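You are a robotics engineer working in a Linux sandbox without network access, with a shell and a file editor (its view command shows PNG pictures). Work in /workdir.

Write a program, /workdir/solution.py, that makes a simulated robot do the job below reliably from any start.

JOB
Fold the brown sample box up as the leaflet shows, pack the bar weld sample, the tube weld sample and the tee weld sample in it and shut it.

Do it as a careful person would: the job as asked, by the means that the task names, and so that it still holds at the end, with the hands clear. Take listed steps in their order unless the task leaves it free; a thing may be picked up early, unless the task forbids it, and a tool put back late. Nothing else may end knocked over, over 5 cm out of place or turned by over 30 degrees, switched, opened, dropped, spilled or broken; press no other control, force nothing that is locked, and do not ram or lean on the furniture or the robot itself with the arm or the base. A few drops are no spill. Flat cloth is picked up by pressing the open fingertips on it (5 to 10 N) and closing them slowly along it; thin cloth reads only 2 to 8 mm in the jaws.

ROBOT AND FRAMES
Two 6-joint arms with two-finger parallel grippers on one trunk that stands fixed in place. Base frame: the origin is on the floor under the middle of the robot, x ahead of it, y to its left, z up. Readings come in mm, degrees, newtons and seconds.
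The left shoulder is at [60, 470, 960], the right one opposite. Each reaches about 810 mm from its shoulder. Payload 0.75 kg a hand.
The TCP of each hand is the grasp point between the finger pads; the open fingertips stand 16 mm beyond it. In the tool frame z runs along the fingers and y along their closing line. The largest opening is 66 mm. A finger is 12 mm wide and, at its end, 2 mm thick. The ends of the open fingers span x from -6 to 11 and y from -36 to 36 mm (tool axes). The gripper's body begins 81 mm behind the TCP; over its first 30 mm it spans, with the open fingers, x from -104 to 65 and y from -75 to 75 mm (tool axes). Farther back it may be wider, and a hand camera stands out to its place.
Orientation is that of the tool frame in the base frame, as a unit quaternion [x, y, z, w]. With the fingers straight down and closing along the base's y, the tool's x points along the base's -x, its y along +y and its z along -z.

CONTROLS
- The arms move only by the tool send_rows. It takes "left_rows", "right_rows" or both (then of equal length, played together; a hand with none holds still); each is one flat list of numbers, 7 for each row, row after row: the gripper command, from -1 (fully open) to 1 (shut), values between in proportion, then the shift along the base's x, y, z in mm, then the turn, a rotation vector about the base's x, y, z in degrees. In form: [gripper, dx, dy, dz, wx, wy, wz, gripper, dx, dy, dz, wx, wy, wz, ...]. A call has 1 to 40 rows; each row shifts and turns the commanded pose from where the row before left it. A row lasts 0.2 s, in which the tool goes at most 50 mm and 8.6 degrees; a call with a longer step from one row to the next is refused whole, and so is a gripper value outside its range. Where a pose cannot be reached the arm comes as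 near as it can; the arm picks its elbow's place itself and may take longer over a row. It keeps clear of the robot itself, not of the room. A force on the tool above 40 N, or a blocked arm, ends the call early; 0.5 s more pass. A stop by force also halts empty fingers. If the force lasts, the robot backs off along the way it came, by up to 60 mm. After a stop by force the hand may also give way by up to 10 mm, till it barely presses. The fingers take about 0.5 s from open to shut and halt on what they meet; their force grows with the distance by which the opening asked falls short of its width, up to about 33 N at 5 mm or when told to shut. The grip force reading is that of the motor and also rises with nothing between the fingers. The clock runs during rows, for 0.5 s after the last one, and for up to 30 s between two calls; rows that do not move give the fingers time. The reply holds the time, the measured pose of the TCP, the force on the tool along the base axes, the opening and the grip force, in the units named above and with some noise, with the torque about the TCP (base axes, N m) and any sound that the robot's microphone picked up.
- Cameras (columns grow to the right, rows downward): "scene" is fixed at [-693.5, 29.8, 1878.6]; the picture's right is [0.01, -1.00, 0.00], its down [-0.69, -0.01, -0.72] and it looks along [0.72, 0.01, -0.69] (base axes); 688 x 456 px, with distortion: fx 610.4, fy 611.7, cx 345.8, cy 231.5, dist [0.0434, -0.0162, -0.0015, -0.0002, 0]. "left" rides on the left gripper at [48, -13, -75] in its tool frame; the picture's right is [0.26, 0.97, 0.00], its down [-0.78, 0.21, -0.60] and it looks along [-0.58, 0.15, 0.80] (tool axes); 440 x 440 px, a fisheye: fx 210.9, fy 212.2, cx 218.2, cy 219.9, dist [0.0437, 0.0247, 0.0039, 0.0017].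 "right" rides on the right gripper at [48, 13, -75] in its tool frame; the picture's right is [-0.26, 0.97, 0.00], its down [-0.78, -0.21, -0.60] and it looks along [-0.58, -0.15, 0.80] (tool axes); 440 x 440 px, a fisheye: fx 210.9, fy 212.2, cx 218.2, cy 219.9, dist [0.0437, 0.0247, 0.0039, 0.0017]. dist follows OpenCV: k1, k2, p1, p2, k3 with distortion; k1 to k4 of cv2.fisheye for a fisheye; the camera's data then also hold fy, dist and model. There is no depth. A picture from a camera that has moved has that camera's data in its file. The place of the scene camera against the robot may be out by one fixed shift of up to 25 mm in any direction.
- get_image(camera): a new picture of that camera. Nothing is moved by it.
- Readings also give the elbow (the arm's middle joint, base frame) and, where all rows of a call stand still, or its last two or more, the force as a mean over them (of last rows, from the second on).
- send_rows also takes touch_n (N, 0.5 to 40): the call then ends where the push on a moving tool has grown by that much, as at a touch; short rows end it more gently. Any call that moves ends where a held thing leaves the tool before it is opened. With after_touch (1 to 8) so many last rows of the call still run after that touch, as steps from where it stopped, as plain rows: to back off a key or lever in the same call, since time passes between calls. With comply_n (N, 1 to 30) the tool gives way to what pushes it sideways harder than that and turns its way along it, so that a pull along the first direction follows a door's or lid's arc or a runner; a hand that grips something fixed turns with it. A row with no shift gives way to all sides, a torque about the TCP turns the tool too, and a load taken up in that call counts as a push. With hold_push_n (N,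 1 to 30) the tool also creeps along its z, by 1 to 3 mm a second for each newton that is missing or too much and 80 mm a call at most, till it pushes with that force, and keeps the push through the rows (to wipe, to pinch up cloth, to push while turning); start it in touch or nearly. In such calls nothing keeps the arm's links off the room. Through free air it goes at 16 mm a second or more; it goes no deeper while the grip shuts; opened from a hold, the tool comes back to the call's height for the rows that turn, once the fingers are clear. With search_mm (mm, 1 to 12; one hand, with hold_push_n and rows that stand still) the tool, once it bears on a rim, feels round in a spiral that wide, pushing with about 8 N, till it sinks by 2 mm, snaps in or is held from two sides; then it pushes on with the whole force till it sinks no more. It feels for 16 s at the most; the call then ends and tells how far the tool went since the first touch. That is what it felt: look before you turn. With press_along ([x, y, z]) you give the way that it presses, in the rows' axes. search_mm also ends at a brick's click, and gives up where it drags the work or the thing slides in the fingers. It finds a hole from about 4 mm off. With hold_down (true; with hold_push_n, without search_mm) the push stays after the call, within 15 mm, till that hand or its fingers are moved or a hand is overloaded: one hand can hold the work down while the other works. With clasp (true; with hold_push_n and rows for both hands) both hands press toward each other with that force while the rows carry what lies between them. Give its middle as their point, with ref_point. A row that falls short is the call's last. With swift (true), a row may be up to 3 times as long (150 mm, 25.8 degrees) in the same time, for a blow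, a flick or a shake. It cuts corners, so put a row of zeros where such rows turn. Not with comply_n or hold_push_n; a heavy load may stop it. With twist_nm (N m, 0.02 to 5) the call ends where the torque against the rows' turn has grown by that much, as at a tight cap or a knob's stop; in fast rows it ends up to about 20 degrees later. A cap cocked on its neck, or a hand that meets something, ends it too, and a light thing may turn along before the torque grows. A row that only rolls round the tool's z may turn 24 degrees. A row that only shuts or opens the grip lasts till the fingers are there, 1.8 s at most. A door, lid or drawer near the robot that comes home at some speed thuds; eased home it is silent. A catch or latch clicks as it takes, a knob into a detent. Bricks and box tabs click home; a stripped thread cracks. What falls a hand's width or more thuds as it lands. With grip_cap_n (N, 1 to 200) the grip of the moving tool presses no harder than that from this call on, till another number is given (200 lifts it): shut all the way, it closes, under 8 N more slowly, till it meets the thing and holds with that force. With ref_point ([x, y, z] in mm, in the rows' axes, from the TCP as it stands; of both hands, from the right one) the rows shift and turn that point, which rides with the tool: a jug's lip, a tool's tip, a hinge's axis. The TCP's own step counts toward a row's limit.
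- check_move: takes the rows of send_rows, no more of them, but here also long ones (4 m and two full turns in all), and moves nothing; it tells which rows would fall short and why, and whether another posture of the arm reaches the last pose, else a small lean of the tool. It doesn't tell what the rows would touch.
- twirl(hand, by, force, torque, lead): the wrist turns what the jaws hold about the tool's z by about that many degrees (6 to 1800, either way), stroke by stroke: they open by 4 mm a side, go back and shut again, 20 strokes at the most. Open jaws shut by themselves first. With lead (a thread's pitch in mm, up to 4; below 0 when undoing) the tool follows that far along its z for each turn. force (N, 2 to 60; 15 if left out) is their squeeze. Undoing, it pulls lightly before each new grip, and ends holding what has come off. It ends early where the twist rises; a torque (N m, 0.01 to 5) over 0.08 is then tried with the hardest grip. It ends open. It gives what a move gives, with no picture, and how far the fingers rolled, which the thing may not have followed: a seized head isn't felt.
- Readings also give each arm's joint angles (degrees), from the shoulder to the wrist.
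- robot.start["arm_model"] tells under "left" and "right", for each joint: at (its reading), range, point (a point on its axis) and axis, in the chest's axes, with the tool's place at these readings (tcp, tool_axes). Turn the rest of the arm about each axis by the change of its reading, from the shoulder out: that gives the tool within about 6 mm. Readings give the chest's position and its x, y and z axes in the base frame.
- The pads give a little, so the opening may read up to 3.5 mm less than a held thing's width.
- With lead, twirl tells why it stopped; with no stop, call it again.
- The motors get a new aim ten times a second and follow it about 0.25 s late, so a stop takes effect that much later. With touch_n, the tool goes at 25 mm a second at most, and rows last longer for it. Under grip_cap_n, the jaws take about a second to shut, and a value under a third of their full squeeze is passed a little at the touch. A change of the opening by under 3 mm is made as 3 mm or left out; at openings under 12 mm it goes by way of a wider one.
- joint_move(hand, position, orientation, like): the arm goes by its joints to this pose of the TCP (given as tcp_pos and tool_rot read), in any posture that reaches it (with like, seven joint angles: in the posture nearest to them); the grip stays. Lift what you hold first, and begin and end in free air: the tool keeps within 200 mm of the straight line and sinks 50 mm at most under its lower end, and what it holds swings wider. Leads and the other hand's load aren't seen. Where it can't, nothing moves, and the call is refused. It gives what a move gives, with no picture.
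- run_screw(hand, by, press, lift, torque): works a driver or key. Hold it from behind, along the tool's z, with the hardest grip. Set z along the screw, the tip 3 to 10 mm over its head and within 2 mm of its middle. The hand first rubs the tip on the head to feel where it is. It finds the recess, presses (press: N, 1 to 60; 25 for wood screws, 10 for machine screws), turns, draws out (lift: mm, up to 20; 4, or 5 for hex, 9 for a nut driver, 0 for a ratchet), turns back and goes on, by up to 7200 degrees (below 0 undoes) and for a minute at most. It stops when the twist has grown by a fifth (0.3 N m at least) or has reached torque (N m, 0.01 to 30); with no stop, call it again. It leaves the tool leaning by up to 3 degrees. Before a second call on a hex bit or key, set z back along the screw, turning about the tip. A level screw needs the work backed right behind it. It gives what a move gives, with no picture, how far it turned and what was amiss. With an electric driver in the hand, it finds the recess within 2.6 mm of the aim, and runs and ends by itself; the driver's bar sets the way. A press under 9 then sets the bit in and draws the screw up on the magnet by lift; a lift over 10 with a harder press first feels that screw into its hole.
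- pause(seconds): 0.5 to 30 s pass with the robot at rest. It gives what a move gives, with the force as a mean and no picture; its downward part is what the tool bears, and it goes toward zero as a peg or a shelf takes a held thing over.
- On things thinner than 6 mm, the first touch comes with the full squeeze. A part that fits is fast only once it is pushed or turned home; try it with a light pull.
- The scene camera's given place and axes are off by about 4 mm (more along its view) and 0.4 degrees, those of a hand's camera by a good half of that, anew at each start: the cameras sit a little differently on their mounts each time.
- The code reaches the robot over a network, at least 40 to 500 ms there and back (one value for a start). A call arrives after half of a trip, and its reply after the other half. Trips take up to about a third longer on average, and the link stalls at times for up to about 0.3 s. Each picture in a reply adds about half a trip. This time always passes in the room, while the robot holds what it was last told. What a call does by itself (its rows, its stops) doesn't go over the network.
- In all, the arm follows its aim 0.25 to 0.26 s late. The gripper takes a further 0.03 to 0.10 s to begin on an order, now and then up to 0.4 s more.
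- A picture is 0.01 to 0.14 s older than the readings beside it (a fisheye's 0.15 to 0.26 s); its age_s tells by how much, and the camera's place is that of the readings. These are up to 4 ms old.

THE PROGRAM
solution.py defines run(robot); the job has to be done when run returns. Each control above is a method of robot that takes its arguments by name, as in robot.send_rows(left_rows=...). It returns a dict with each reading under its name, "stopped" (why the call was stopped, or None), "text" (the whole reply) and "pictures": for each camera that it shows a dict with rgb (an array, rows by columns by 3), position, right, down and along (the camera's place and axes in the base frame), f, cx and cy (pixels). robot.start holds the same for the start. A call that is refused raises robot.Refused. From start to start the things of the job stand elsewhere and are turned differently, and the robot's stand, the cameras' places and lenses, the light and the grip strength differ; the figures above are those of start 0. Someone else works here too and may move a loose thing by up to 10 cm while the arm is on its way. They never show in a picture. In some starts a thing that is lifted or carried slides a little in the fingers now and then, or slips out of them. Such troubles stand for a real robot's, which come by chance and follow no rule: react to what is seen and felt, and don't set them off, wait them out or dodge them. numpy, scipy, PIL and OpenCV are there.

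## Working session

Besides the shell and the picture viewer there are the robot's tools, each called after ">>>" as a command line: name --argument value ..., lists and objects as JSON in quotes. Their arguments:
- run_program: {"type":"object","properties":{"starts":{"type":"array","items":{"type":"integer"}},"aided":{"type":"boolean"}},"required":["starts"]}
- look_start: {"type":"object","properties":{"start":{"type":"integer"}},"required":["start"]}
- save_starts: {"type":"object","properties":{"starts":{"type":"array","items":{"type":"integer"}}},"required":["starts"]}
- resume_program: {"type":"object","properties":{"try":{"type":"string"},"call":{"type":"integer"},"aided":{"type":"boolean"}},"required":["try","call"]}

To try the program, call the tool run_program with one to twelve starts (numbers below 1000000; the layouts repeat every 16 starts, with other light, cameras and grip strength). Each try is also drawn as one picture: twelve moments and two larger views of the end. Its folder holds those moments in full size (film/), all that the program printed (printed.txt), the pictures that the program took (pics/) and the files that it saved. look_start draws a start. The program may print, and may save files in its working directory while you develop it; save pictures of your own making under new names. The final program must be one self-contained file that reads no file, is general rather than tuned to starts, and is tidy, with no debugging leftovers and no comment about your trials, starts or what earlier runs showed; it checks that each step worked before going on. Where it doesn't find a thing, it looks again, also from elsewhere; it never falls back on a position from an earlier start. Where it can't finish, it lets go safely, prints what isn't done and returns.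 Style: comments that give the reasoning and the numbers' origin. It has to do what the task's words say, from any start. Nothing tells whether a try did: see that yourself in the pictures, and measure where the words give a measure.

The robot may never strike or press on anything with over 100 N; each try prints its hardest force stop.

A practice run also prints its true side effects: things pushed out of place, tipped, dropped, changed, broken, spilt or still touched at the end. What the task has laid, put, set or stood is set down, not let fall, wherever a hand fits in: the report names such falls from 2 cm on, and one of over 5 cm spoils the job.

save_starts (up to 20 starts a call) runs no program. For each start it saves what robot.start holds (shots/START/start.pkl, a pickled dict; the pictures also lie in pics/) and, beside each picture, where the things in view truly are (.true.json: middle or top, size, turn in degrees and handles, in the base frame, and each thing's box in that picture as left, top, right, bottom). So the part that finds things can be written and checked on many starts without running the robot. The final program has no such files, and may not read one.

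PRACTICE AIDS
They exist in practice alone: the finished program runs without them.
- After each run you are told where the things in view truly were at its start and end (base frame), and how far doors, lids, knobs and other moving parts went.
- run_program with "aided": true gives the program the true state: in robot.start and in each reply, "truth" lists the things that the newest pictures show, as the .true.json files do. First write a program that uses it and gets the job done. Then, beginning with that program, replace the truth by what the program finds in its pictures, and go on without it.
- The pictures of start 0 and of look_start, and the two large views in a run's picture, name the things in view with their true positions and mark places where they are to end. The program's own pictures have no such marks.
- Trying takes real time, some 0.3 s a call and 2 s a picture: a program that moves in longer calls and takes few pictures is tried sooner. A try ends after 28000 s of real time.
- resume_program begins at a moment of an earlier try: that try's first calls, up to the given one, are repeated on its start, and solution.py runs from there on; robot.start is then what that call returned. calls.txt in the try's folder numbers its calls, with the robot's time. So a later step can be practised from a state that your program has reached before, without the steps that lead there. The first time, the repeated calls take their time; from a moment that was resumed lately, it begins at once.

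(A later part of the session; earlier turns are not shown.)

View /workdir/v/scene0.png

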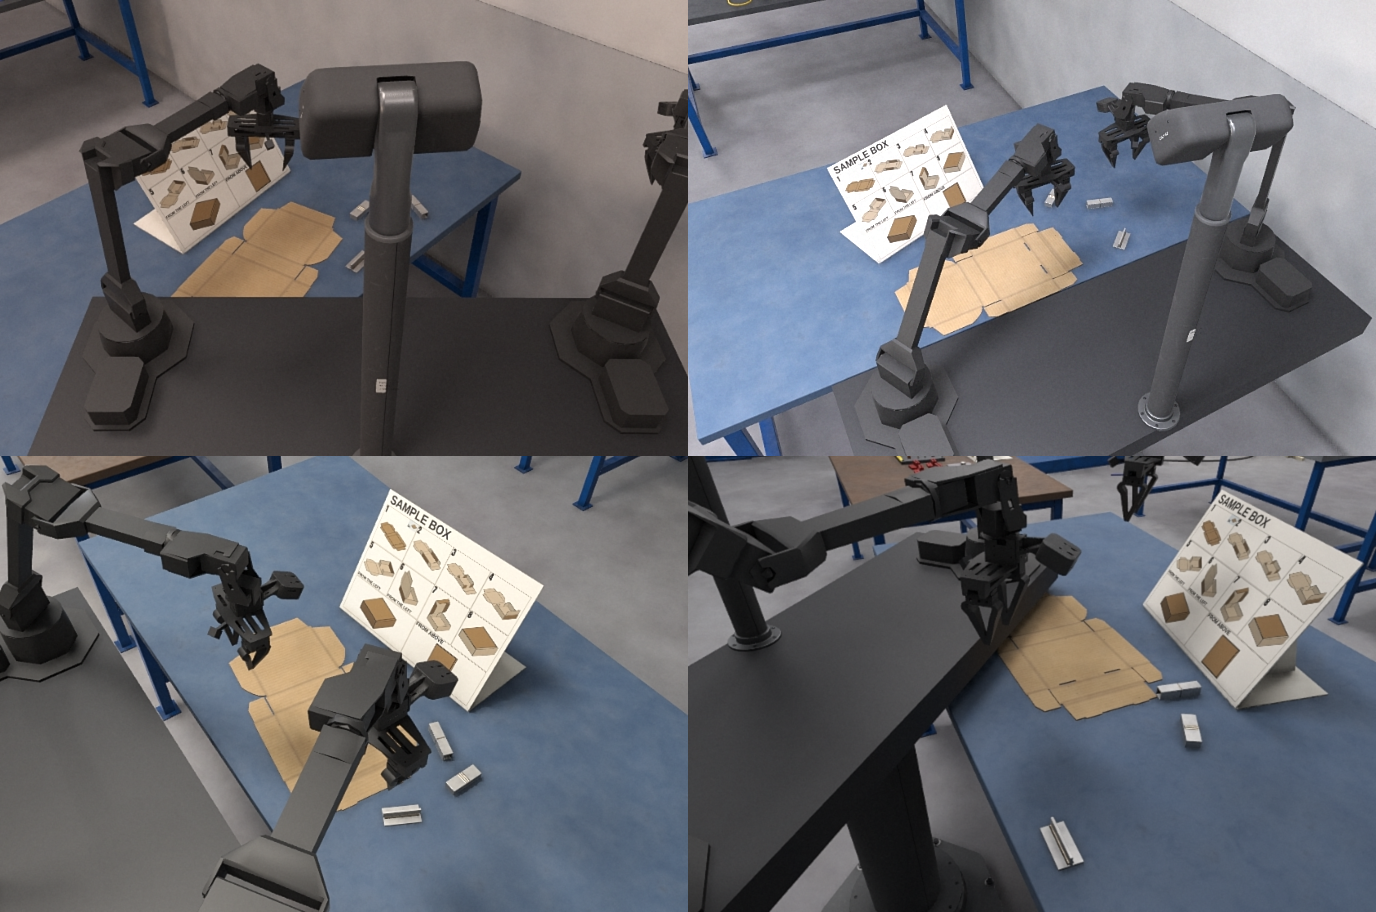

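View /workdir/v/l0.png

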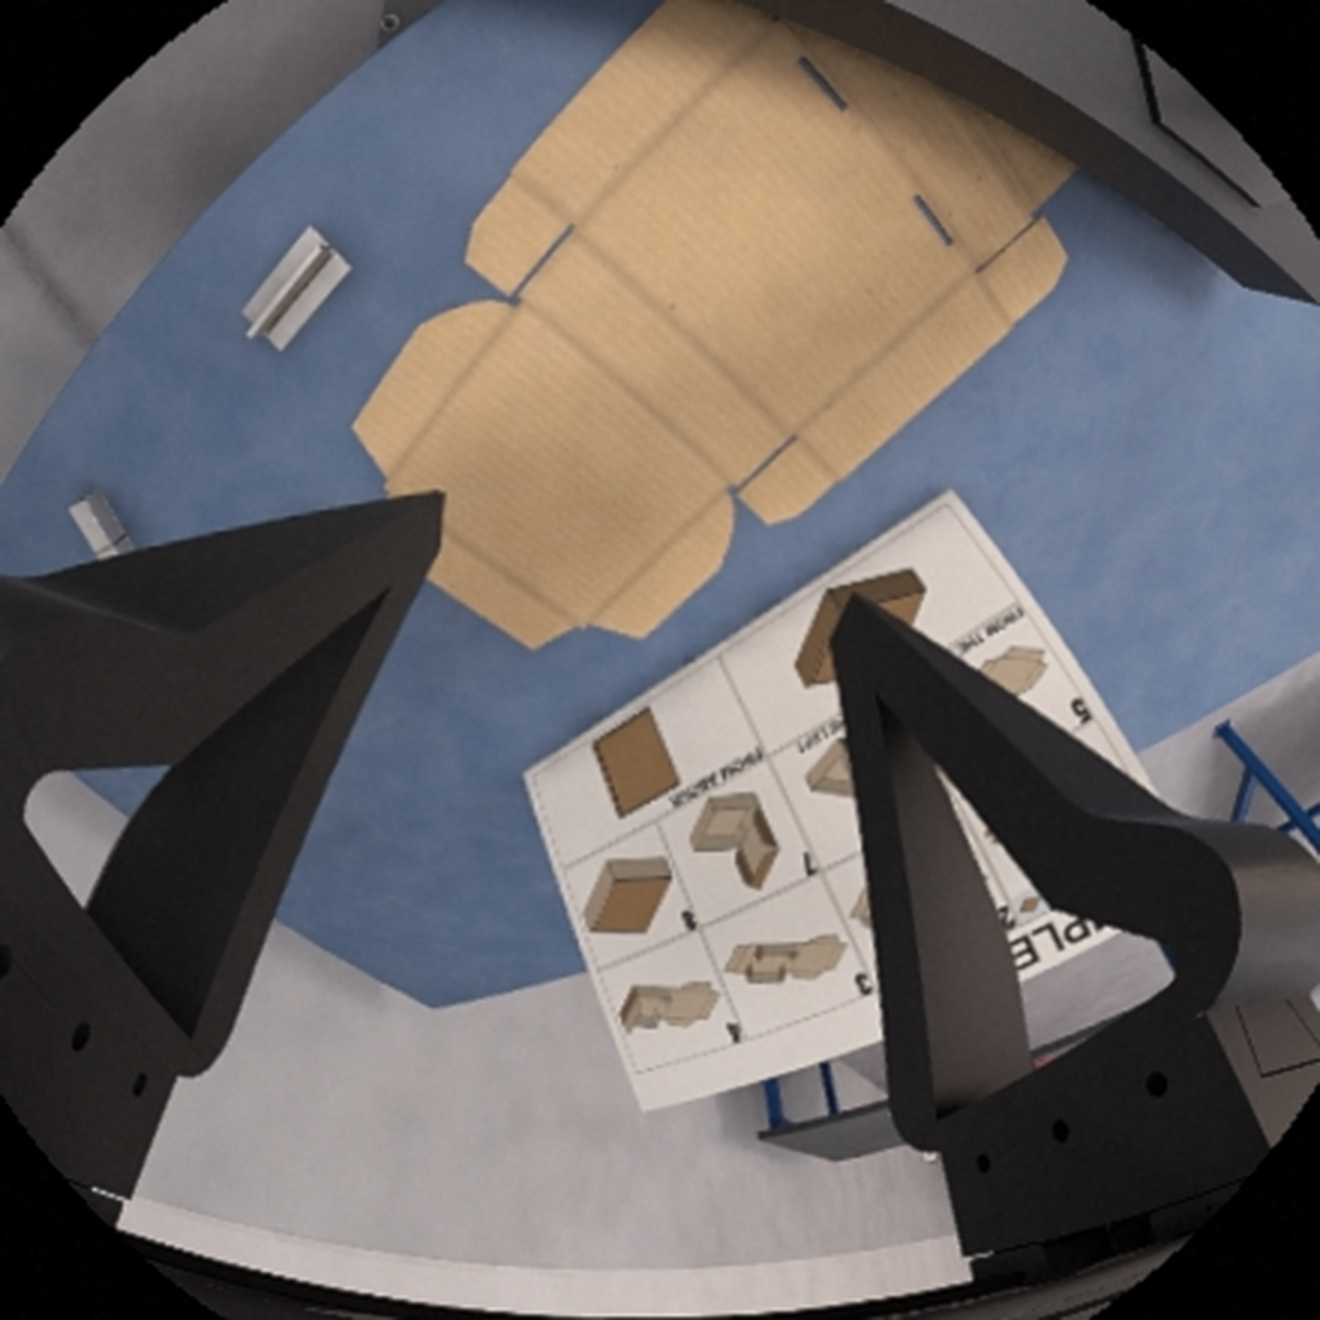

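View /workdir/v/scene1.png

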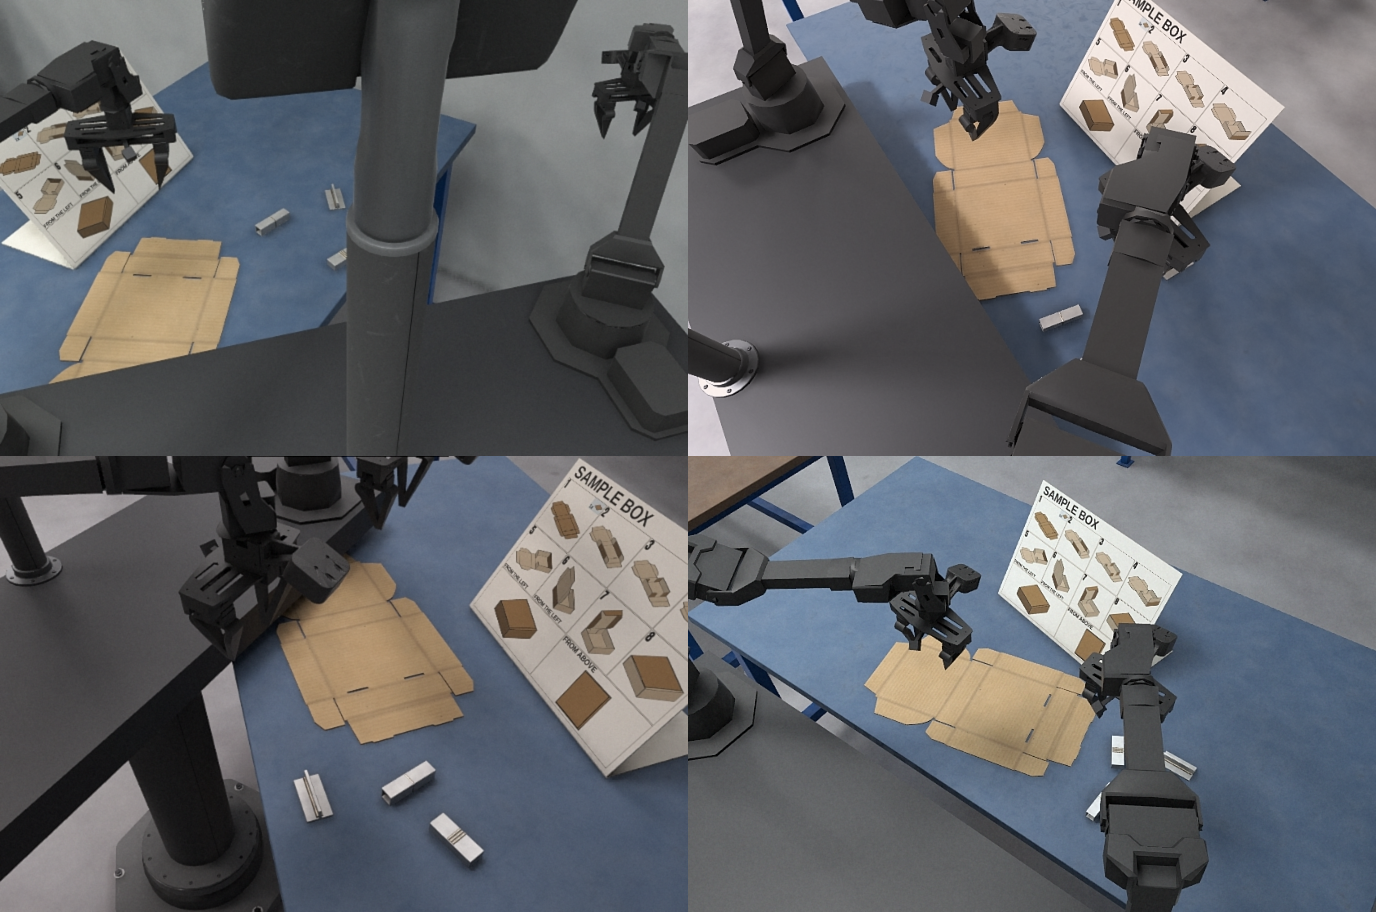

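View /workdir/v/scene2.png

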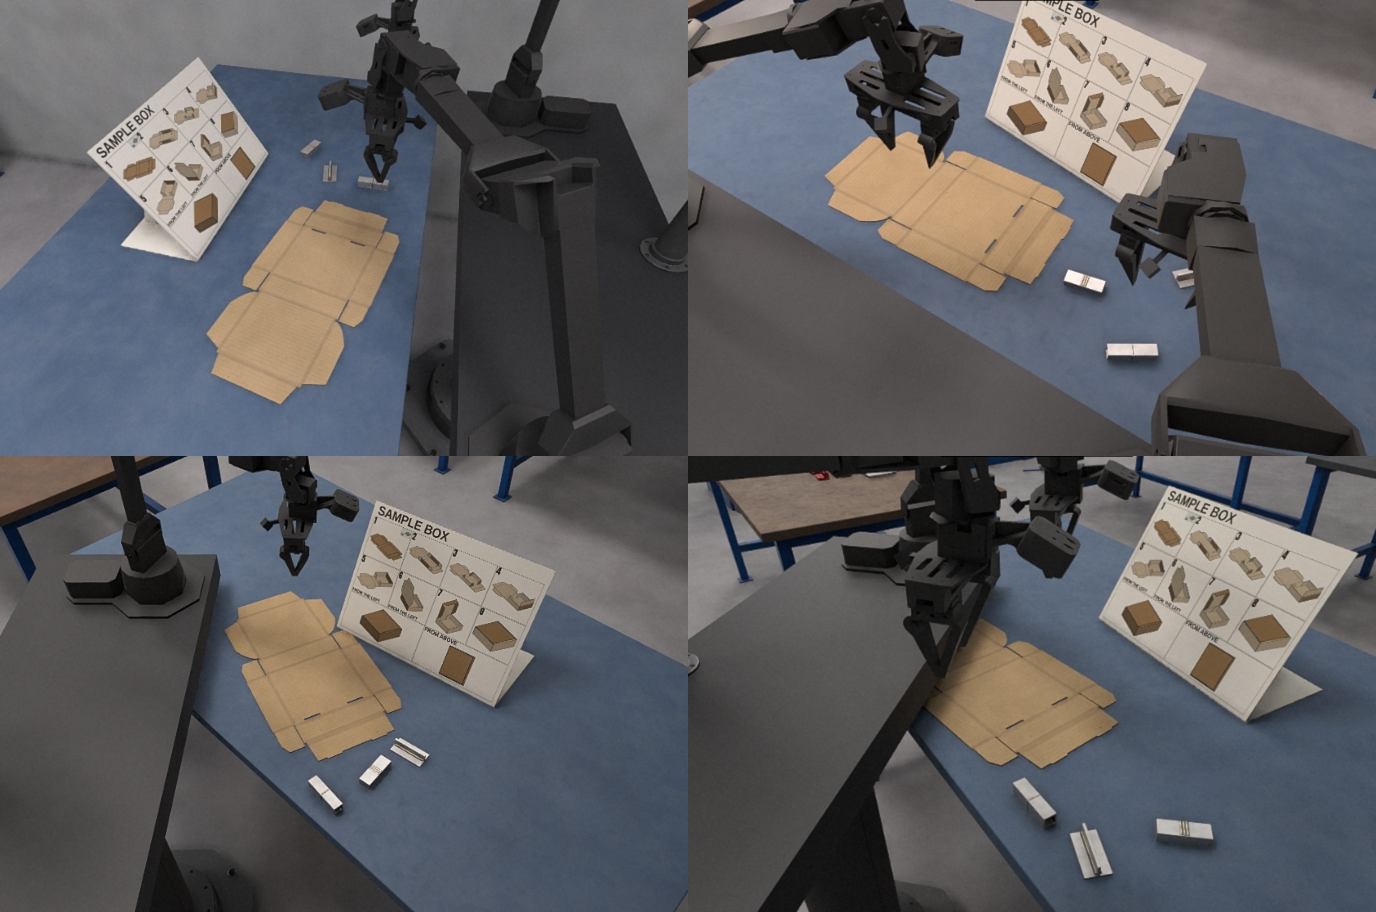

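View /workdir/v/scene3.png

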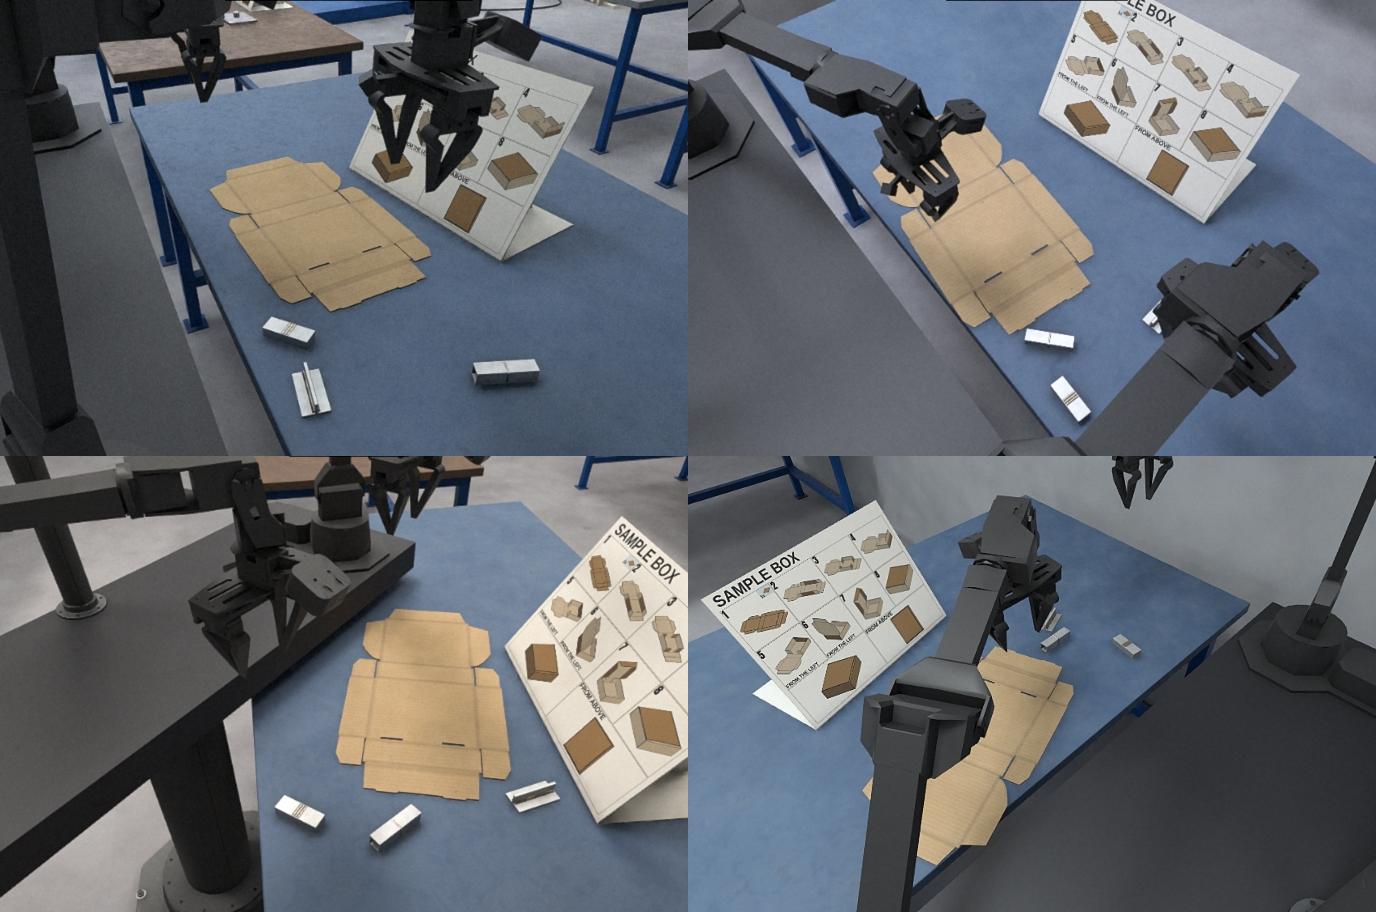

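View /workdir/v/left0.png

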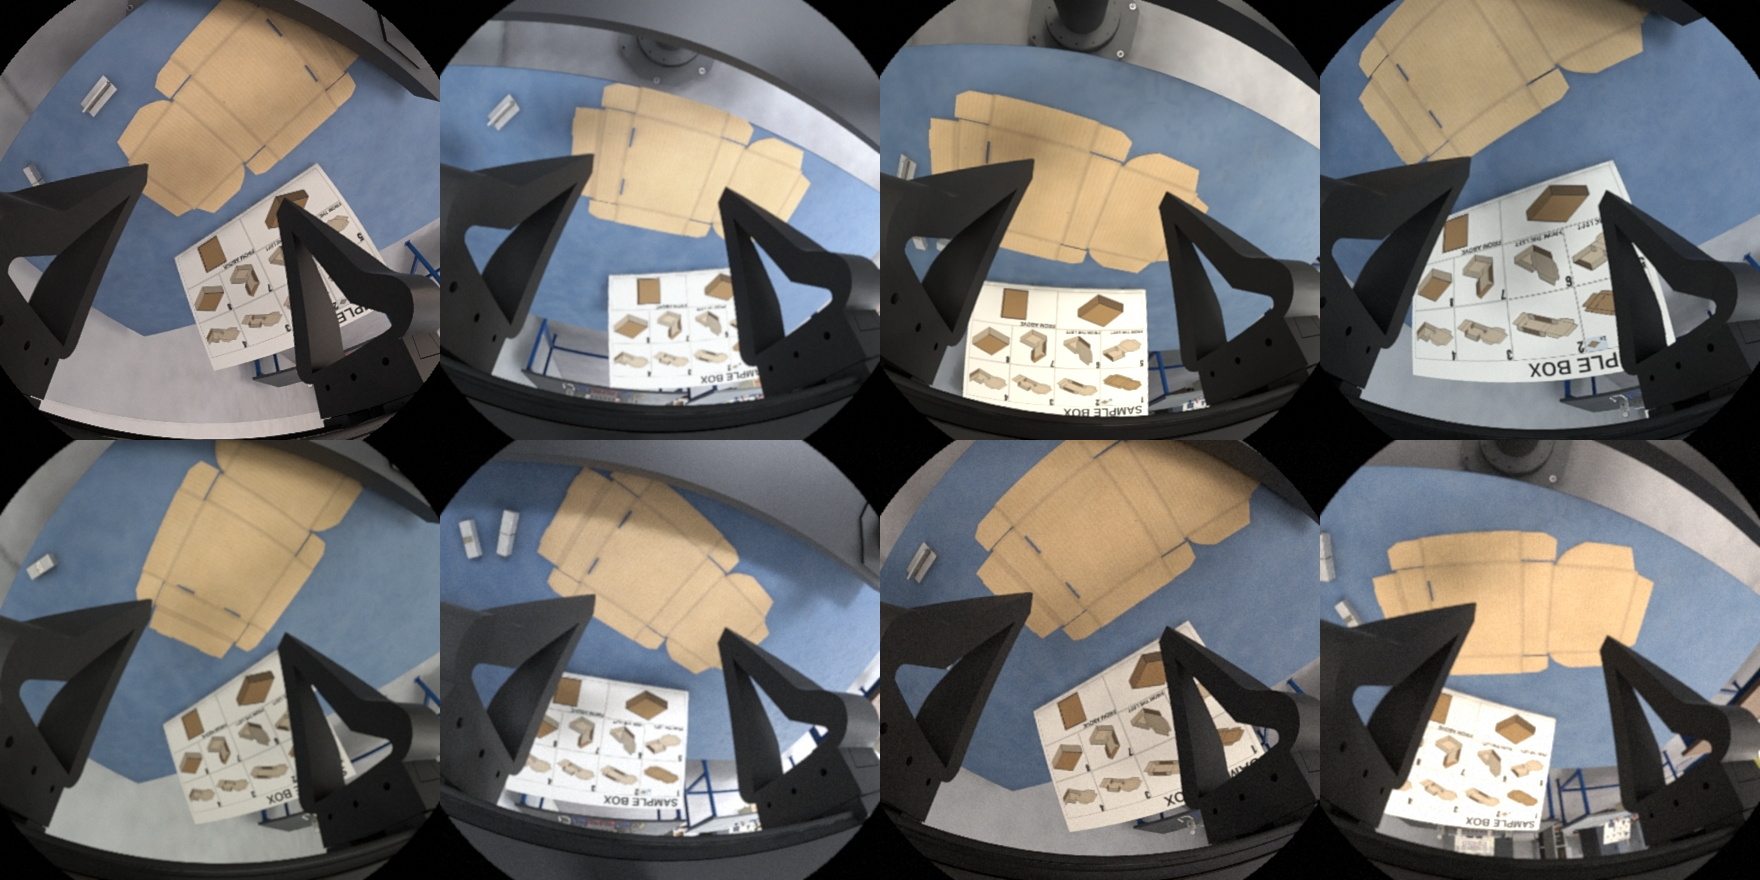

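```bash
cd /workdir; cat > solution.py <<'E'
import numpy as np, pickle, json
from scipy.spatial.transform import Rotation as Rot
def run(robot):
    st=robot.start
    print(json.dumps(st.get('truth'))[:6000])
    print([m for m in dir(robot) if not m.startswith('_')])
    last=[st]
    def pose(h): 
        r=last[0]; return np.array(r[h+'_tcp_pos']), Rot.from_quat(r[h+'_tool_rot'])
    cmd={h:pose(h) for h in ('left','right')}
    def go(h,p,R,g=-1):
        p0,R0=cmd[h]
        d=np.array(p)-p0; w=(R*R0.inv()).as_rotvec(degrees=True)
        n=int(max(1,np.ceil(np.linalg.norm(d)/30),np.ceil(np.linalg.norm(w)/6)))
        rows=[g,*(d/n),*(w/n)]*n+[g,0,0,0,0,0,0]*2
        r=robot.send_rows(**{h+'_rows':[float(x) for x in rows]})
        last[0]=r; cmd[h]=(np.array(p,float),R)
        print('GO',h,np.round(p),'->',r[h+'_tcp_pos'],np.round((pose(h)[1]*R.inv()).as_rotvec(degrees=True),1),r['stopped'],list(r['pictures']))
        return r
    down=Rot.from_quat([0,1,0,0])
    r=go('left',[400,60,1000],down)
    print(r['text']); print(r.keys())
    # leaflet: camera looks forward when the tool is pitched up
    for p,a in (([520,60,900],-80),([560,160,930],-80),([560,-30,930],-80),([560,60,870],-80)):
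        r=go('left',p,Rot.from_euler('y',a,degrees=True)*down)
        r=robot.get_image(camera='left')
    print(r['text']); print(r.keys())
    print(json.dumps(r.get('truth'))[:3000])
    print(robot.check_move(left_rows=[-1,0,0,300,0,0,0,-1,900,0,0,0,0,0]))
E
```

```text
(no output)
```

>>> run_program --starts '[2]' --aided true

```text
start 2: the program ran to its end; ended at 15 s after 10 calls; force stops 0; side effects: none; picture: runs/002_start2/film.png
truly, at the start (base frame, mm): brown sample box middle [468.0, 6.0, 741.0], turned -8.0 degrees; bar weld sample middle [605.0, -251.0, 748.0], turned 0.0 degrees; brown sample box inside top [468.0, 8.0, 743.0], turned -8.0 degrees; tube weld sample middle [627.0, -157.0, 750.0], turned -109.0 degrees; tee weld sample middle [462.0, -240.0, 750.0], turned -28.0 degrees; brown sample box left back ear middle [368.0, 126.0, 741.0], turned to 0.0 degrees (shut 90.0, open 0.0); brown sample box left side middle [353.0, 22.0, 741.0], turned to 0.0 degrees (shut 90.0, open 0.0); brown sample box back wall middle [482.0, 111.0, 741.0], turned to -0.0 degrees (shut 90.0, open 0.0); brown sample box left lid wing middle [391.0, 228.0, 741.0], turned to 0.0 degrees (shut 90.0, open 0.0); brown sample box left front ear middle [339.0, -85.0, 741.0], turned to -0.0 degrees (shut 90.0, open 0.0); brown sample box lid middle [495.0, 211.0, 741.0], turned to 0.0 degrees (shut 90.0, open 0.0); brown sample box front wall middle [454.0, -98.0, 741.0], turned to -0.0 degrees (shut 90.0, open 0.0); brown sample box wall top middle [450.0, -126.0, 741.0], turned to -0.0 degrees (shut 90.0, open 0.0); brown sample box right back ear middle [596.0, 95.0, 741.0], turned to 0.0 degrees (shut 90.0, open 0.0); brown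 sample box right side middle [583.0, -9.0, 741.0], turned to 0.0 degrees (shut 90.0, open 0.0); brown sample box inner wall middle [447.0, -152.0, 741.0], turned to 0.0 degrees (shut 90.0, open 0.0)
truly, at the end (base frame, mm): brown sample box middle [468.0, 6.0, 741.0], turned -8.0 degrees; bar weld sample middle [605.0, -251.0, 748.0], turned 0.0 degrees; brown sample box inside top [468.0, 8.0, 743.0], turned -8.0 degrees; tube weld sample middle [627.0, -157.0, 750.0], turned -109.0 degrees; tee weld sample middle [462.0, -240.0, 750.0], turned -28.0 degrees; brown sample box right back ear middle [596.0, 95.0, 741.0], turned to 0.0 degrees (shut 90.0, open 0.0); brown sample box right side middle [583.0, -9.0, 741.0], turned to 0.0 degrees (shut 90.0, open 0.0); brown sample box back wall middle [482.0, 111.0, 741.0], turned to -0.0 degrees (shut 90.0, open 0.0); brown sample box right lid wing middle [600.0, 200.0, 741.0], turned to 0.0 degrees (shut 90.0, open 0.0); brown sample box lid middle [495.0, 211.0, 741.0], turned to 0.0 degrees (shut 90.0, open 0.0); brown sample box right front ear middle [568.0, -115.0, 741.0], turned to -0.0 degrees (shut 90.0, open 0.0); leaflet middle [801.0, 88.0, 873.0], turned -84.0 degrees; brown sample box front wall middle [454.0, -98.0, 741.0], turned to -0.0 degrees (shut 90.0, open 0.0); brown sample box left back ear middle [368.0, 126.0, 741.0], turned to 0.0 degrees (shut 90.0, open 0.0); brown sample box left side middle [353.0, 22.0, 741.0], turned to 0.0 degrees (shut 90.0, open 0.0); brown sample box wall top middle [450.0, -126.0, 741.0], turned to -0.0 degrees (shut 90.0, open 0.0)
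truly, parts that move: brown sample box left back ear turns from 90 (shut) to 0 (open) degrees: 0 at the start, 0 to 0 on the way, 0 at the end; brown sample box left side turns from 90 (shut) to 0 (open) degrees: 0 at the start, 0 to 0 on the way, 0 at the end; brown sample box back wall turns from 90 (shut) to 0 (open) degrees: -0 at the start, -0 to -0 on the way, -0 at the end; brown sample box left lid wing turns from 90 (shut) to 0 (open) degrees: 0 at the start, 0 to 0 on the way, 0 at the end; brown sample box left front ear turns from 90 (shut) to 0 (open) degrees: -0 at the start, -0 to -0 on the way, -0 at the end; brown sample box lid turns from 90 (shut) to 0 (open) degrees: 0 at the start, 0 to 0 on the way, 0 at the end; brown sample box front wall turns from 90 (shut) to 0 (open) degrees: -0 at the start, -0 to -0 on the way, -0 at the end; brown sample box wall top turns from 90 (shut) to 0 (open) degrees: -0 at the start, -0 to -0 on the way, -0 at the end
'name': 'tube weld sample', 'centre': [627.0, -157.0, 750.0], 'size': [80.0, 20.0, 20.0], 'yaw': -109.0, 'tilt': 0, 'foot_top_z': [740.0, 760.0]}, {'name': 'tee weld sample', 'centre': [462.0, -240.0, 750.0], 'size': [70.0, 36.0, 20.0], 'yaw': -28.0, 'tilt': 0, 'foot_top_z': [740.0, 760.0]}, {'name': 'brown sample box right back ear', 'centre': [596.0, 95.0, 741.0], 'handles': [[595.0, 116.0, 741.0]], 'moves': 'turns', 'axis': [0.99, -0.13, 0.0], 'pivot': [594.0, 69.0, 741.0], 'now': 0.0, 'shut_open': [90.0, 0.0]}, {'name': 'brown sample box right side', 'centre': [583.0, -9.0, 741.0], 'moves': 'turns', 'axis': [-0.13, -0.99, 0.0], 'pivot': [559.0, -6.0, 741.0], 'now': 0.0, 'shut_open': [90.0, 0.0]}, {'name': 'brown sample box back wall', 'centre': [482.0, 111.0, 741.0], 'moves': 'turns', 'axis': [0.99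, -0.13, 0.0], 'pivot': [479.0, 87.0, 741.0], 'now': -0.0, 'shut_open': [90.0, 0.0]}, {'name': 'brown sample box right lid wing', 'centre': [600.0, 200.0, 741.0], 'handles': [[615.0, 209.0, 741.0]], 'moves': 'turns', 'axis': [-0.13, -0.99, 0.0], 'pivot': [582.0, 199.0, 741.0], 'now': 0.0, 'shut_open': [90.0, 0.0]}, {'name': 'brown sample box lid', 'centre': [495.0, 211.0, 741.0], 'moves': 'turns', 'axis': [0.99, -0.13, 0.0], 'pivot': [485.0, 135.0, 741.0], 'now': 0.0, 'shut_open': [90.0, 0.0]}, {'name': 'brown sample box right front ear', 'centre': [568.0, -115.0, 741.0], 'handles': [[561.0, -137.0, 741.0]], 'moves': 'turns', 'axis': [-0.99, 0.13, 0.0], 'pivot': [573.0, -86.0, 741.0], 'now': -0.0, 'shut_open': [90.0, 0.0]}, {'name': 'leaflet', 'centre': [801.0, 88.0, 873.0], 'size': [420.0, 193.0, 265.0], 'yaw': -84.0, 'tilt': 0, 'foot_top_z': [740.0, 1005.0]}, {'name': 'brown sample box front wall', 'centre': [454.0, -98.0, 741.0], 'moves': 'turns', 'axis': [-0.99, 0.13, 0.0], 'pivot': [457.0, -74.0, 741.0], 'now': -0.0, 'shut_open': [90.0, 0.0]}, {'name': 'brown sample box left back ear', 'centre': [368.0, 126.0, 741.0], 'handles': [[380.0, 145.0, 741.0]], 'moves': 'turns', 'axis': [0.99, -0.13, 0.0], 'pivot': [363.0, 99.0, 741.0], 'now': 0.0, 'shut_open': [90.0, 0.0]}, {'name': 'brown sample box left side', 'centre': [353.0, 22.0, 741.0], 'moves': 'turns', 'axis': [0.13, 0.99, 0.0], 'pivot': [377.0, 19.0, 741.0], 'now': 0.0, 'shut_open': [90.0, 0.0]}, {'name': 'brown sample box wall top', 'centre': [450.0, -126.0, 741.0], 'moves': 'turns', 'axis': [-0.99, 0.13, 0.0], 'pivot': [451.0, -122.0, 741.0], 'now': -0.0, 'shut_open': [90.0, 0.0]}], 'pictures': {}}
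```

```bash
cd /workdir; ls -R runs/002_start2 | head -70; cut -c1-700 runs/002_start2/printed.txt | head -70; cat runs/002_start2/calls.txt | cut -c1-200
```

```text
runs/002_start2:
calls.txt
film
film.png
pics
printed.txt
solution.py

runs/002_start2/film:
00_0s.png
01_0s.png
02_6s.png
03_6s.png
04_6s.png
05_6s.png
06_11s.png
07_11s.png
08_11s.png
09_11s.png
10_15s.png
11_15s.png

runs/002_start2/pics:
000_left.json
000_left.png
000_right.json
000_right.png
000_scene.json
000_scene.png
004_left.json
004_left.png
006_left.json
006_left.png
009_left.json
009_left.png
011_left.json
011_left.png
[{"name": "brown sample box", "centre": [468.0, 6.0, 741.0], "size": [183.0, 163.0, 3.0], "yaw": -8.0, "tilt": 0, "foot_top_z": [740.0, 743.0]}, {"name": "bar weld sample", "centre": [605.0, -251.0, 748.0], "size": [70.0, 25.0, 16.0], "yaw": 0.0, "tilt": 0, "foot_top_z": [740.0, 756.0]}, {"name": "brown sample box inside", "top": [468.0, 8.0, 743.0], "size": [156.0, 126.0], "yaw": -8.0}, {"name": "tube weld sample", "centre": [627.0, -157.0, 750.0], "size": [80.0, 20.0, 20.0], "yaw": -109.0, "tilt": 0, "foot_top_z": [740.0, 760.0]}, {"name": "tee weld sample", "centre": [462.0, -240.0, 750.0], "size": [70.0, 36.0, 20.0], "yaw": -28.0, "tilt": 0, "foot_top_z": [740.0, 760.0]}, {"name": "brown
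['Refused', 'start']
GO left [ 400   60 1000] -> [399.0, 61.1, 998.9] [-0.2 -0.1  0.3] None []
time: 1.8
left_tcp_pos: [399.0, 61.1, 998.9]
left_tool_rot: [-0.003, 1.0, -0.002, 0.001]
left_wrist_force: [-13.3, 14.7, -6.1]
left_mean force: [-11.0, 12.37, -4.51]
left_torque: [-0.09, -0.06, 0.11]
left_finger_gap: 66.0
left_finger_force: 0.2
left_joint angles: [50.3, 38.5, 0.0, 43.7, 0.1, 97.7, 50.6]
left_elbow: [209.2, 290.0, 1158.2]
right_tcp_pos: [361.3, -280.1, 1061.6]
right_tool_rot: [-0.001, 1.0, -0.005, -0.009]
right_wrist_force: [-1.4, -1.2, -1.3]
right_mean force: [-1.13, -1.41, -1.39]
right_torque: [0.1, -0.07, 0.06]
right_finger_gap: 66.0
right_finger_force: 0.1
right_joint angles: [32.2, 0.1, 0.0, 89.6, 0.0, 91.5, 32.1]
right_elbow: [111.1, -438.1, 1260.2]
left joints allow a turn about the tool's z of: [220.0, -120.0]
chest position: [0.1, 0.0, 960.0]
chest axes: [[1.0, 0.0, 0.0], [0.0, 1.0, 0.0], [0.0, 0.0, 1.0]]
dict_keys(['stopped', 'text', 'time', 'left_tcp_pos', 'left_tool_rot', 'left_wrist_force', 'left_mean force', 'left_torque', 'left_finger_gap', 'left_finger_force', 'left_joint angles', 'left_elbow', 'right_tcp_pos', 'right_tool_rot', 'right_wrist_force', 'right_mean force', 'right_torque', 'right_finger_gap', 'right_finger_force', 'right_joint angles', 'right_elbow', "left joints allow a turn about the tool's z of", 'chest position', 'chest axes', 'truth', 'pictures'])
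GO left [520  60 900] -> [515.6, 61.0, 898.0] [ 1.   0.5 -1.6] None []
GO left [560 160 930] -> [559.4, 158.5, 921.6] [ 1.3  0.9 -1. ] None []
GO left [560 -30 930] -> [562.7, -27.9, 925.4] [ 0.6  0.3 -1.1] None []
GO left [560  60 870] -> [560.1, 61.6, 855.4] [ 1.7  1.  -1.1] None []
taken
dict_keys(['stopped', 'text', 'taken', 'truth', 'pictures'])
[{"name": "brown sample box", "centre": [468.0, 6.0, 741.0], "size": [183.0, 163.0, 3.0], "yaw": -8.0, "tilt": 0, "foot_top_z": [740.0, 743.0]}, {"name": "bar weld sample", "centre": [605.0, -251.0, 748.0], "size": [70.0, 25.0, 16.0], "yaw": 0.0, "tilt": 0, "foot_top_z": [740.0, 756.0]}, {"name": "brown sample box inside", "top": [468.0, 8.0, 743.0], "size": [156.0, 126.0], "yaw": -8.0}, {"name": "tube weld sample", "centre": [627.0, -157.0, 750.0], "size": [80.0, 20.0, 20.0], "yaw": -109.0, "tilt": 0, "foot_top_z": [740.0, 760.0]}, {"name": "tee weld sample", "centre": [462.0, -240.0, 750.0], "size": [70.0, 36.0, 20.0], "yaw": -28.0, "tilt": 0, "foot_top_z": [740.0, 760.0]}, {"name": "brown
{'stopped': None, 'text': 'left hand would fall short: row 2 (row 2: the arm is stretched; short by 830.0 mm and 0.0 degrees; no clear posture reaches the last pose from here)', 'left hand would fall short': 'row 2 (row 2: the arm is stretched; short by 830.0 mm and 0.0 degrees; no clear posture reaches the last pose from here)', 'truth': [{'name': 'brown sample box', 'centre': [468.0, 6.0, 741.0], 'size': [183.0, 163.0, 3.0], 'yaw': -8.0, 'tilt': 0, 'foot_top_z': [740.0, 743.0]}, {'name': 'bar weld sample', 'centre': [605.0, -251.0, 748.0], 'size': [70.0, 25.0, 16.0], 'yaw': 0.0, 'tilt': 0, 'foot_top_z': [740.0, 756.0]}, {'name': 'brown sample box inside', 'top': [468.0, 8.0, 743.0], 'size'
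1 1.8 s send_rows
2 5.8 s send_rows
3 6.1 s get_image
4 8.3 s send_rows
5 8.6 s get_image
6 11.4 s send_rows
7 11.7 s get_image
8 13.9 s send_rows
9 14.2 s get_image
10 14.7 s check_move
```

```bash
cd /workdir; cat > dev.py <<'E'
"""Development helpers (not used by the final program)."""
import numpy as np, cv2, json, pickle
from PIL import Image
def load(p):
    c=json.load(open(p[:-4]+'.json')); c={k:(np.array(v) if isinstance(v,list) else v) for k,v in c.items()}
    c['rgb']=np.array(Image.open(p).convert('RGB')); return c
def project(c,P):
    P=np.asarray(P,float); d=P-c['position']
    x,y,z=d@c['right'],d@c['down'],d@c['along']; k=c['dist']
    if c['model']=='fisheye':
        r=np.hypot(x,y)+1e-9; t=np.arctan2(r,z); t2=t*t
        s=t*(1+t2*(k[0]+t2*(k[1]+t2*(k[2]+t2*k[3]))))/r; u,v=x*s,y*s
    else:
        a,b=x/z,y/z; r2=a*a+b*b; s=1+r2*(k[0]+r2*(k[1]+r2*k[4]))
        u=a*s+2*k[2]*a*b+k[3]*(r2+2*a*a); v=b*s+k[2]*(r2+2*b*b)+2*k[3]*a*b
    return np.stack([u*c['f']+c['cx'],v*c['fy']+c['cy']],-1)
def ortho(c,o,ex,ey,w,h,res):
    U,V=np.meshgrid((np.arange(int(w/res))+.5)*res-w/2,h/2-(np.arange(int(h/res))+.5)*res)
    P=np.array(o)+U[...,None]*np.array(ex)+V[...,None]*np.array(ey)
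    m=project(c,P).astype(np.float32)
    return cv2.remap(c['rgb'],m[...,0],m[...,1],cv2.INTER_CUBIC)
E
python3 - <<'E'
import sys; sys.path.insert(0,'/workdir')
from dev import *
a=np.radians(-84); ex=np.array([np.cos(a),np.sin(a),0]); n=np.array([-np.sin(a),np.cos(a),0]); 
t=np.radians(27); ey=n*np.sin(t)+np.array([0,0,np.cos(t)])
o=np.array([801,88,873])-n*25
ims=[ortho(load(f'/workdir/runs/002_start2/pics/{k}_left.png'),o,ex,ey,480,330,0.6) for k in ('004','006','009','011')]
Image.fromarray(np.vstack([np.hstack(ims[:2]),np.hstack(ims[2:])])).save('/workdir/v/a.png')
E
```

```text
(no output)
```

View /workdir/v/a.png

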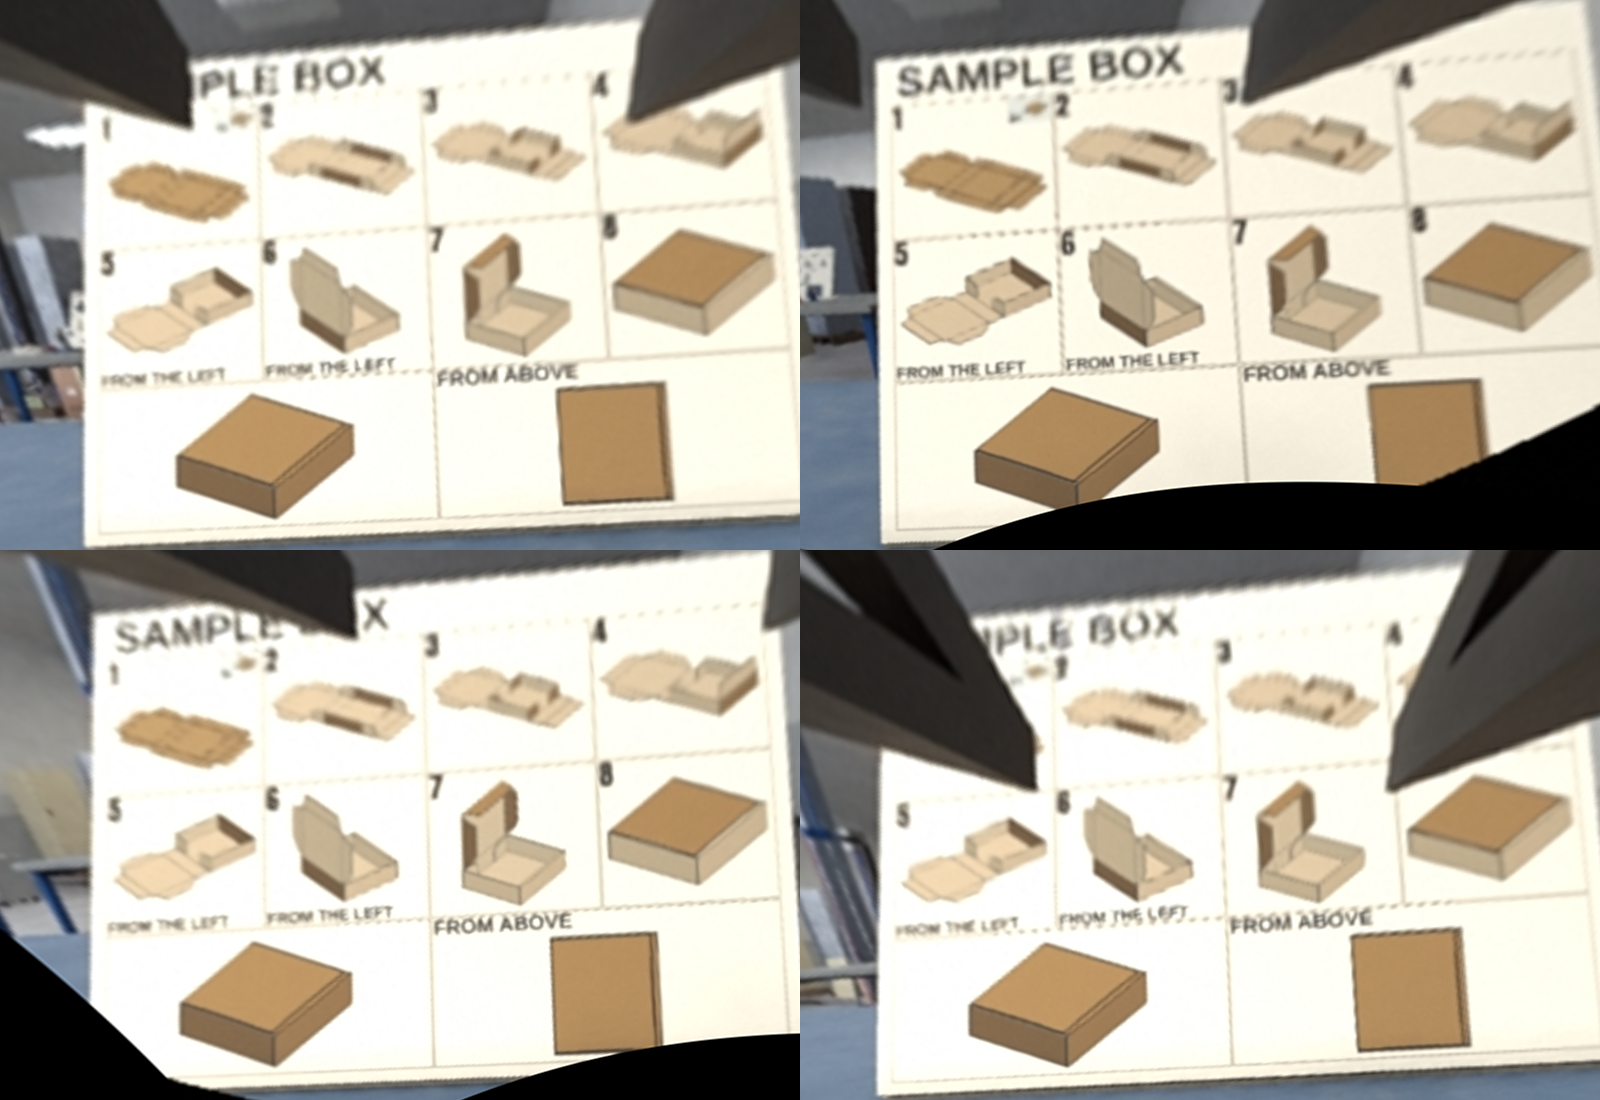

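```bash
cd /workdir; python3 - <<'E'
import json,pickle,numpy as np,collections
acc=collections.defaultdict(list)
for s in range(16):
    T={}
    for c in ('scene','left','right'):
        for t in json.load(open(f'/workdir/shots/{s}/pics/000_{c}.true.json'))['things']: T[t['name']]=t
    b=T['brown sample box']; a=np.radians(b['yaw']); R=np.array([[np.cos(a),-np.sin(a),0],[np.sin(a),np.cos(a),0],[0,0,1]]); o=np.array(b['centre'])
    for n,t in T.items():
        if 'pivot' in t:
            acc[n].append(np.r_[(np.array(t['centre'])-o)@R,(np.array(t['pivot'])-o)@R,np.array(t['axis'])@R, (np.array(t['handles'][0])-o)@R if 'handles' in t else [0,0,0]])
        elif 'box' not in n: print(s,n[:5],((np.array(t['centre'])-o)@R).round()[:2],end=' ')
    print()
np.set_printoptions(suppress=True,linewidth=200)
for n,v in acc.items(): print(n[17:].ljust(16),len(v),np.mean(v,0).round(1))
print([ (t['name'],t.get('shut_open')) for t in T.values()])
E
python3 - <<'E'
import sys; sys.path.insert(0,'/workdir')
from dev import *
ims=[]
for s,cam in ((14,'scene'),(12,'scene'),(7,'left')):
    b=json.load(open(f'/workdir/shots/{s}/pics/000_{cam}.true.json'))['things'][0]
    a=np.radians(b['yaw']); ex=np.array([np.cos(a),np.sin(a),0]); ey=np.array([-np.sin(a),np.cos(a),0])
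    o=np.array(b['centre'])+[0,0,2]+ey*70
    ims.append(ortho(load(f'/workdir/shots/{s}/pics/000_{cam}.png'),o,ex,ey,330,560,0.6))
Image.fromarray(np.hstack(ims)).save('/workdir/v/a.png')
E
```

```text
0 bar w [122. 376.] 0 tube  [251. 459.] 0 tee w [204. 209.] 
1 bar w [ 197. -244.] 1 tube  [ 103. -361.] 1 tee w [ -60. -334.] 
2 bar w [ 171. -235.] 2 tube  [ 180. -139.] 2 tee w [  28. -244.] 
3 bar w [  78. -291.] 3 tube  [ 127. -190.] 3 tee w [-225. -410.] 3 leafl [324. -79.] 
4 bar w [-350. -151.] 4 tube  [-185. -246.] 4 tee w [-313. -343.] 
5 bar w [ 132. -324.] 5 tube  [  83. -250.] 5 tee w [ 330. -175.] 
6 bar w [ -32. -373.] 6 tube  [ -52. -274.] 6 tee w [-182. -247.] 
7 bar w [ -20. -261.] 7 tube  [-141. -267.] 7 tee w [   0. -382.] 
8 bar w [ 213. -368.] 8 tube  [  -9. -288.] 8 tee w [ 117. -290.] 
9 bar w [ -38. -267.] 9 tube  [-119. -393.] 9 tee w [  79. -430.] 
10 bar w [   2. -259.] 10 tube  [-107. -264.] 10 tee w [  86. -245.] 
11 bar w [ -23. -397.] 11 tube  [-141. -234.] 11 tee w [-137. -341.] 
12 bar w [-160. -201.] 12 tube  [  52. -401.] 12 tee w [-177. -305.] 
13 bar w [ -65. -329.] 13 tube  [ -36. -231.] 13 tee w [ 157. -297.] 
14 bar w [-170. -247.] 14 tube  [ -32. -253.] 14 tee w [ 165. -165.] 
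15 bar w [-199. -301.] 15 tube  [ -39. -254.] 15 tee w [   2. -320.] 
back wall        16 [ -0.1 105.6   0.   -0.1  81.5   0.    1.    0.    0.    0.    0.    0. ]
right back ear   15 [115.3 105.3   0.1 116.3  78.4   0.    1.    0.    0.  111.1 125.8   0.1]
lid              13 [ -0.5 206.3   0.   -0.3 129.7   0.    1.    0.    0.    0.    0.    0. ]
right lid wing   3 [105.2 209.2   0.   86.8 206.1   0.   -0.   -1.    0.  118.5 220.3   0. ]
right side       16 [115.7   0.1   0.   91.4  -0.    0.    0.   -1.    0.    0.    0.    0. ]
left back ear    15 [-115.6  105.     0.  -116.4   77.9    0.     1.     0.     0.  -105.9  125.5    0. ]
left lid wing    11 [-105.6  209.1    0.   -87.2  206.3    0.    -0.     1.     0.  -119.2  220.1    0. ]
left side        16 [-115.7   -0.1    0.   -91.7   -0.1    0.    -0.     1.     0.     0.     0.     0. ]
lid flap         1 [  0.  302.4   0.   -0.3 281.8   0.    1.   -0.    0.   -0.7 314.5   0. ]
front wall       16 [   0.  -105.8    0.     0.   -81.7    0.    -1.    -0.     0.     0.     0.     0. ]
wall top         16 [   0.2 -133.3    0.     0.3 -129.6    0.    -1.    -0.     0.     0.     0.     0. ]
left front ear   14 [-115.5 -107.6    0.  -116.2  -78.4    0.    -1.    -0.     0.  -105.7 -130.3    0. ]
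inner wall       14 [   0.2 -159.9    0.     0.1 -136.5    0.    -1.    -0.     0.     0.1 -175.7    0. ]
right front ear  9 [ 115.6 -107.7    0.1  116.1  -78.3    0.1   -1.    -0.     0.   111.5 -130.3    0.1]
[('brown sample box', None), ('bar weld sample', None), ('brown sample box inside', None), ('tube weld sample', None), ('tee weld sample', None), ('brown sample box left side', [90.0, 0.0]), ('brown sample box left back ear', [90.0, 0.0]), ('brown sample box back wall', [90.0, 0.0]), ('brown sample box left front ear', [90.0, 0.0]), ('brown sample box front wall', [90.0, 0.0]), ('brown sample box wall top', [90.0, 0.0]), ('brown sample box left lid wing', [90.0, 0.0]), ('brown sample box lid', [90.0, 0.0]), ('brown sample box right side', [90.0, 0.0]), ('brown sample box inner wall', [90.0, 0.0]), ('brown sample box right back ear', [90.0, 0.0])]
```

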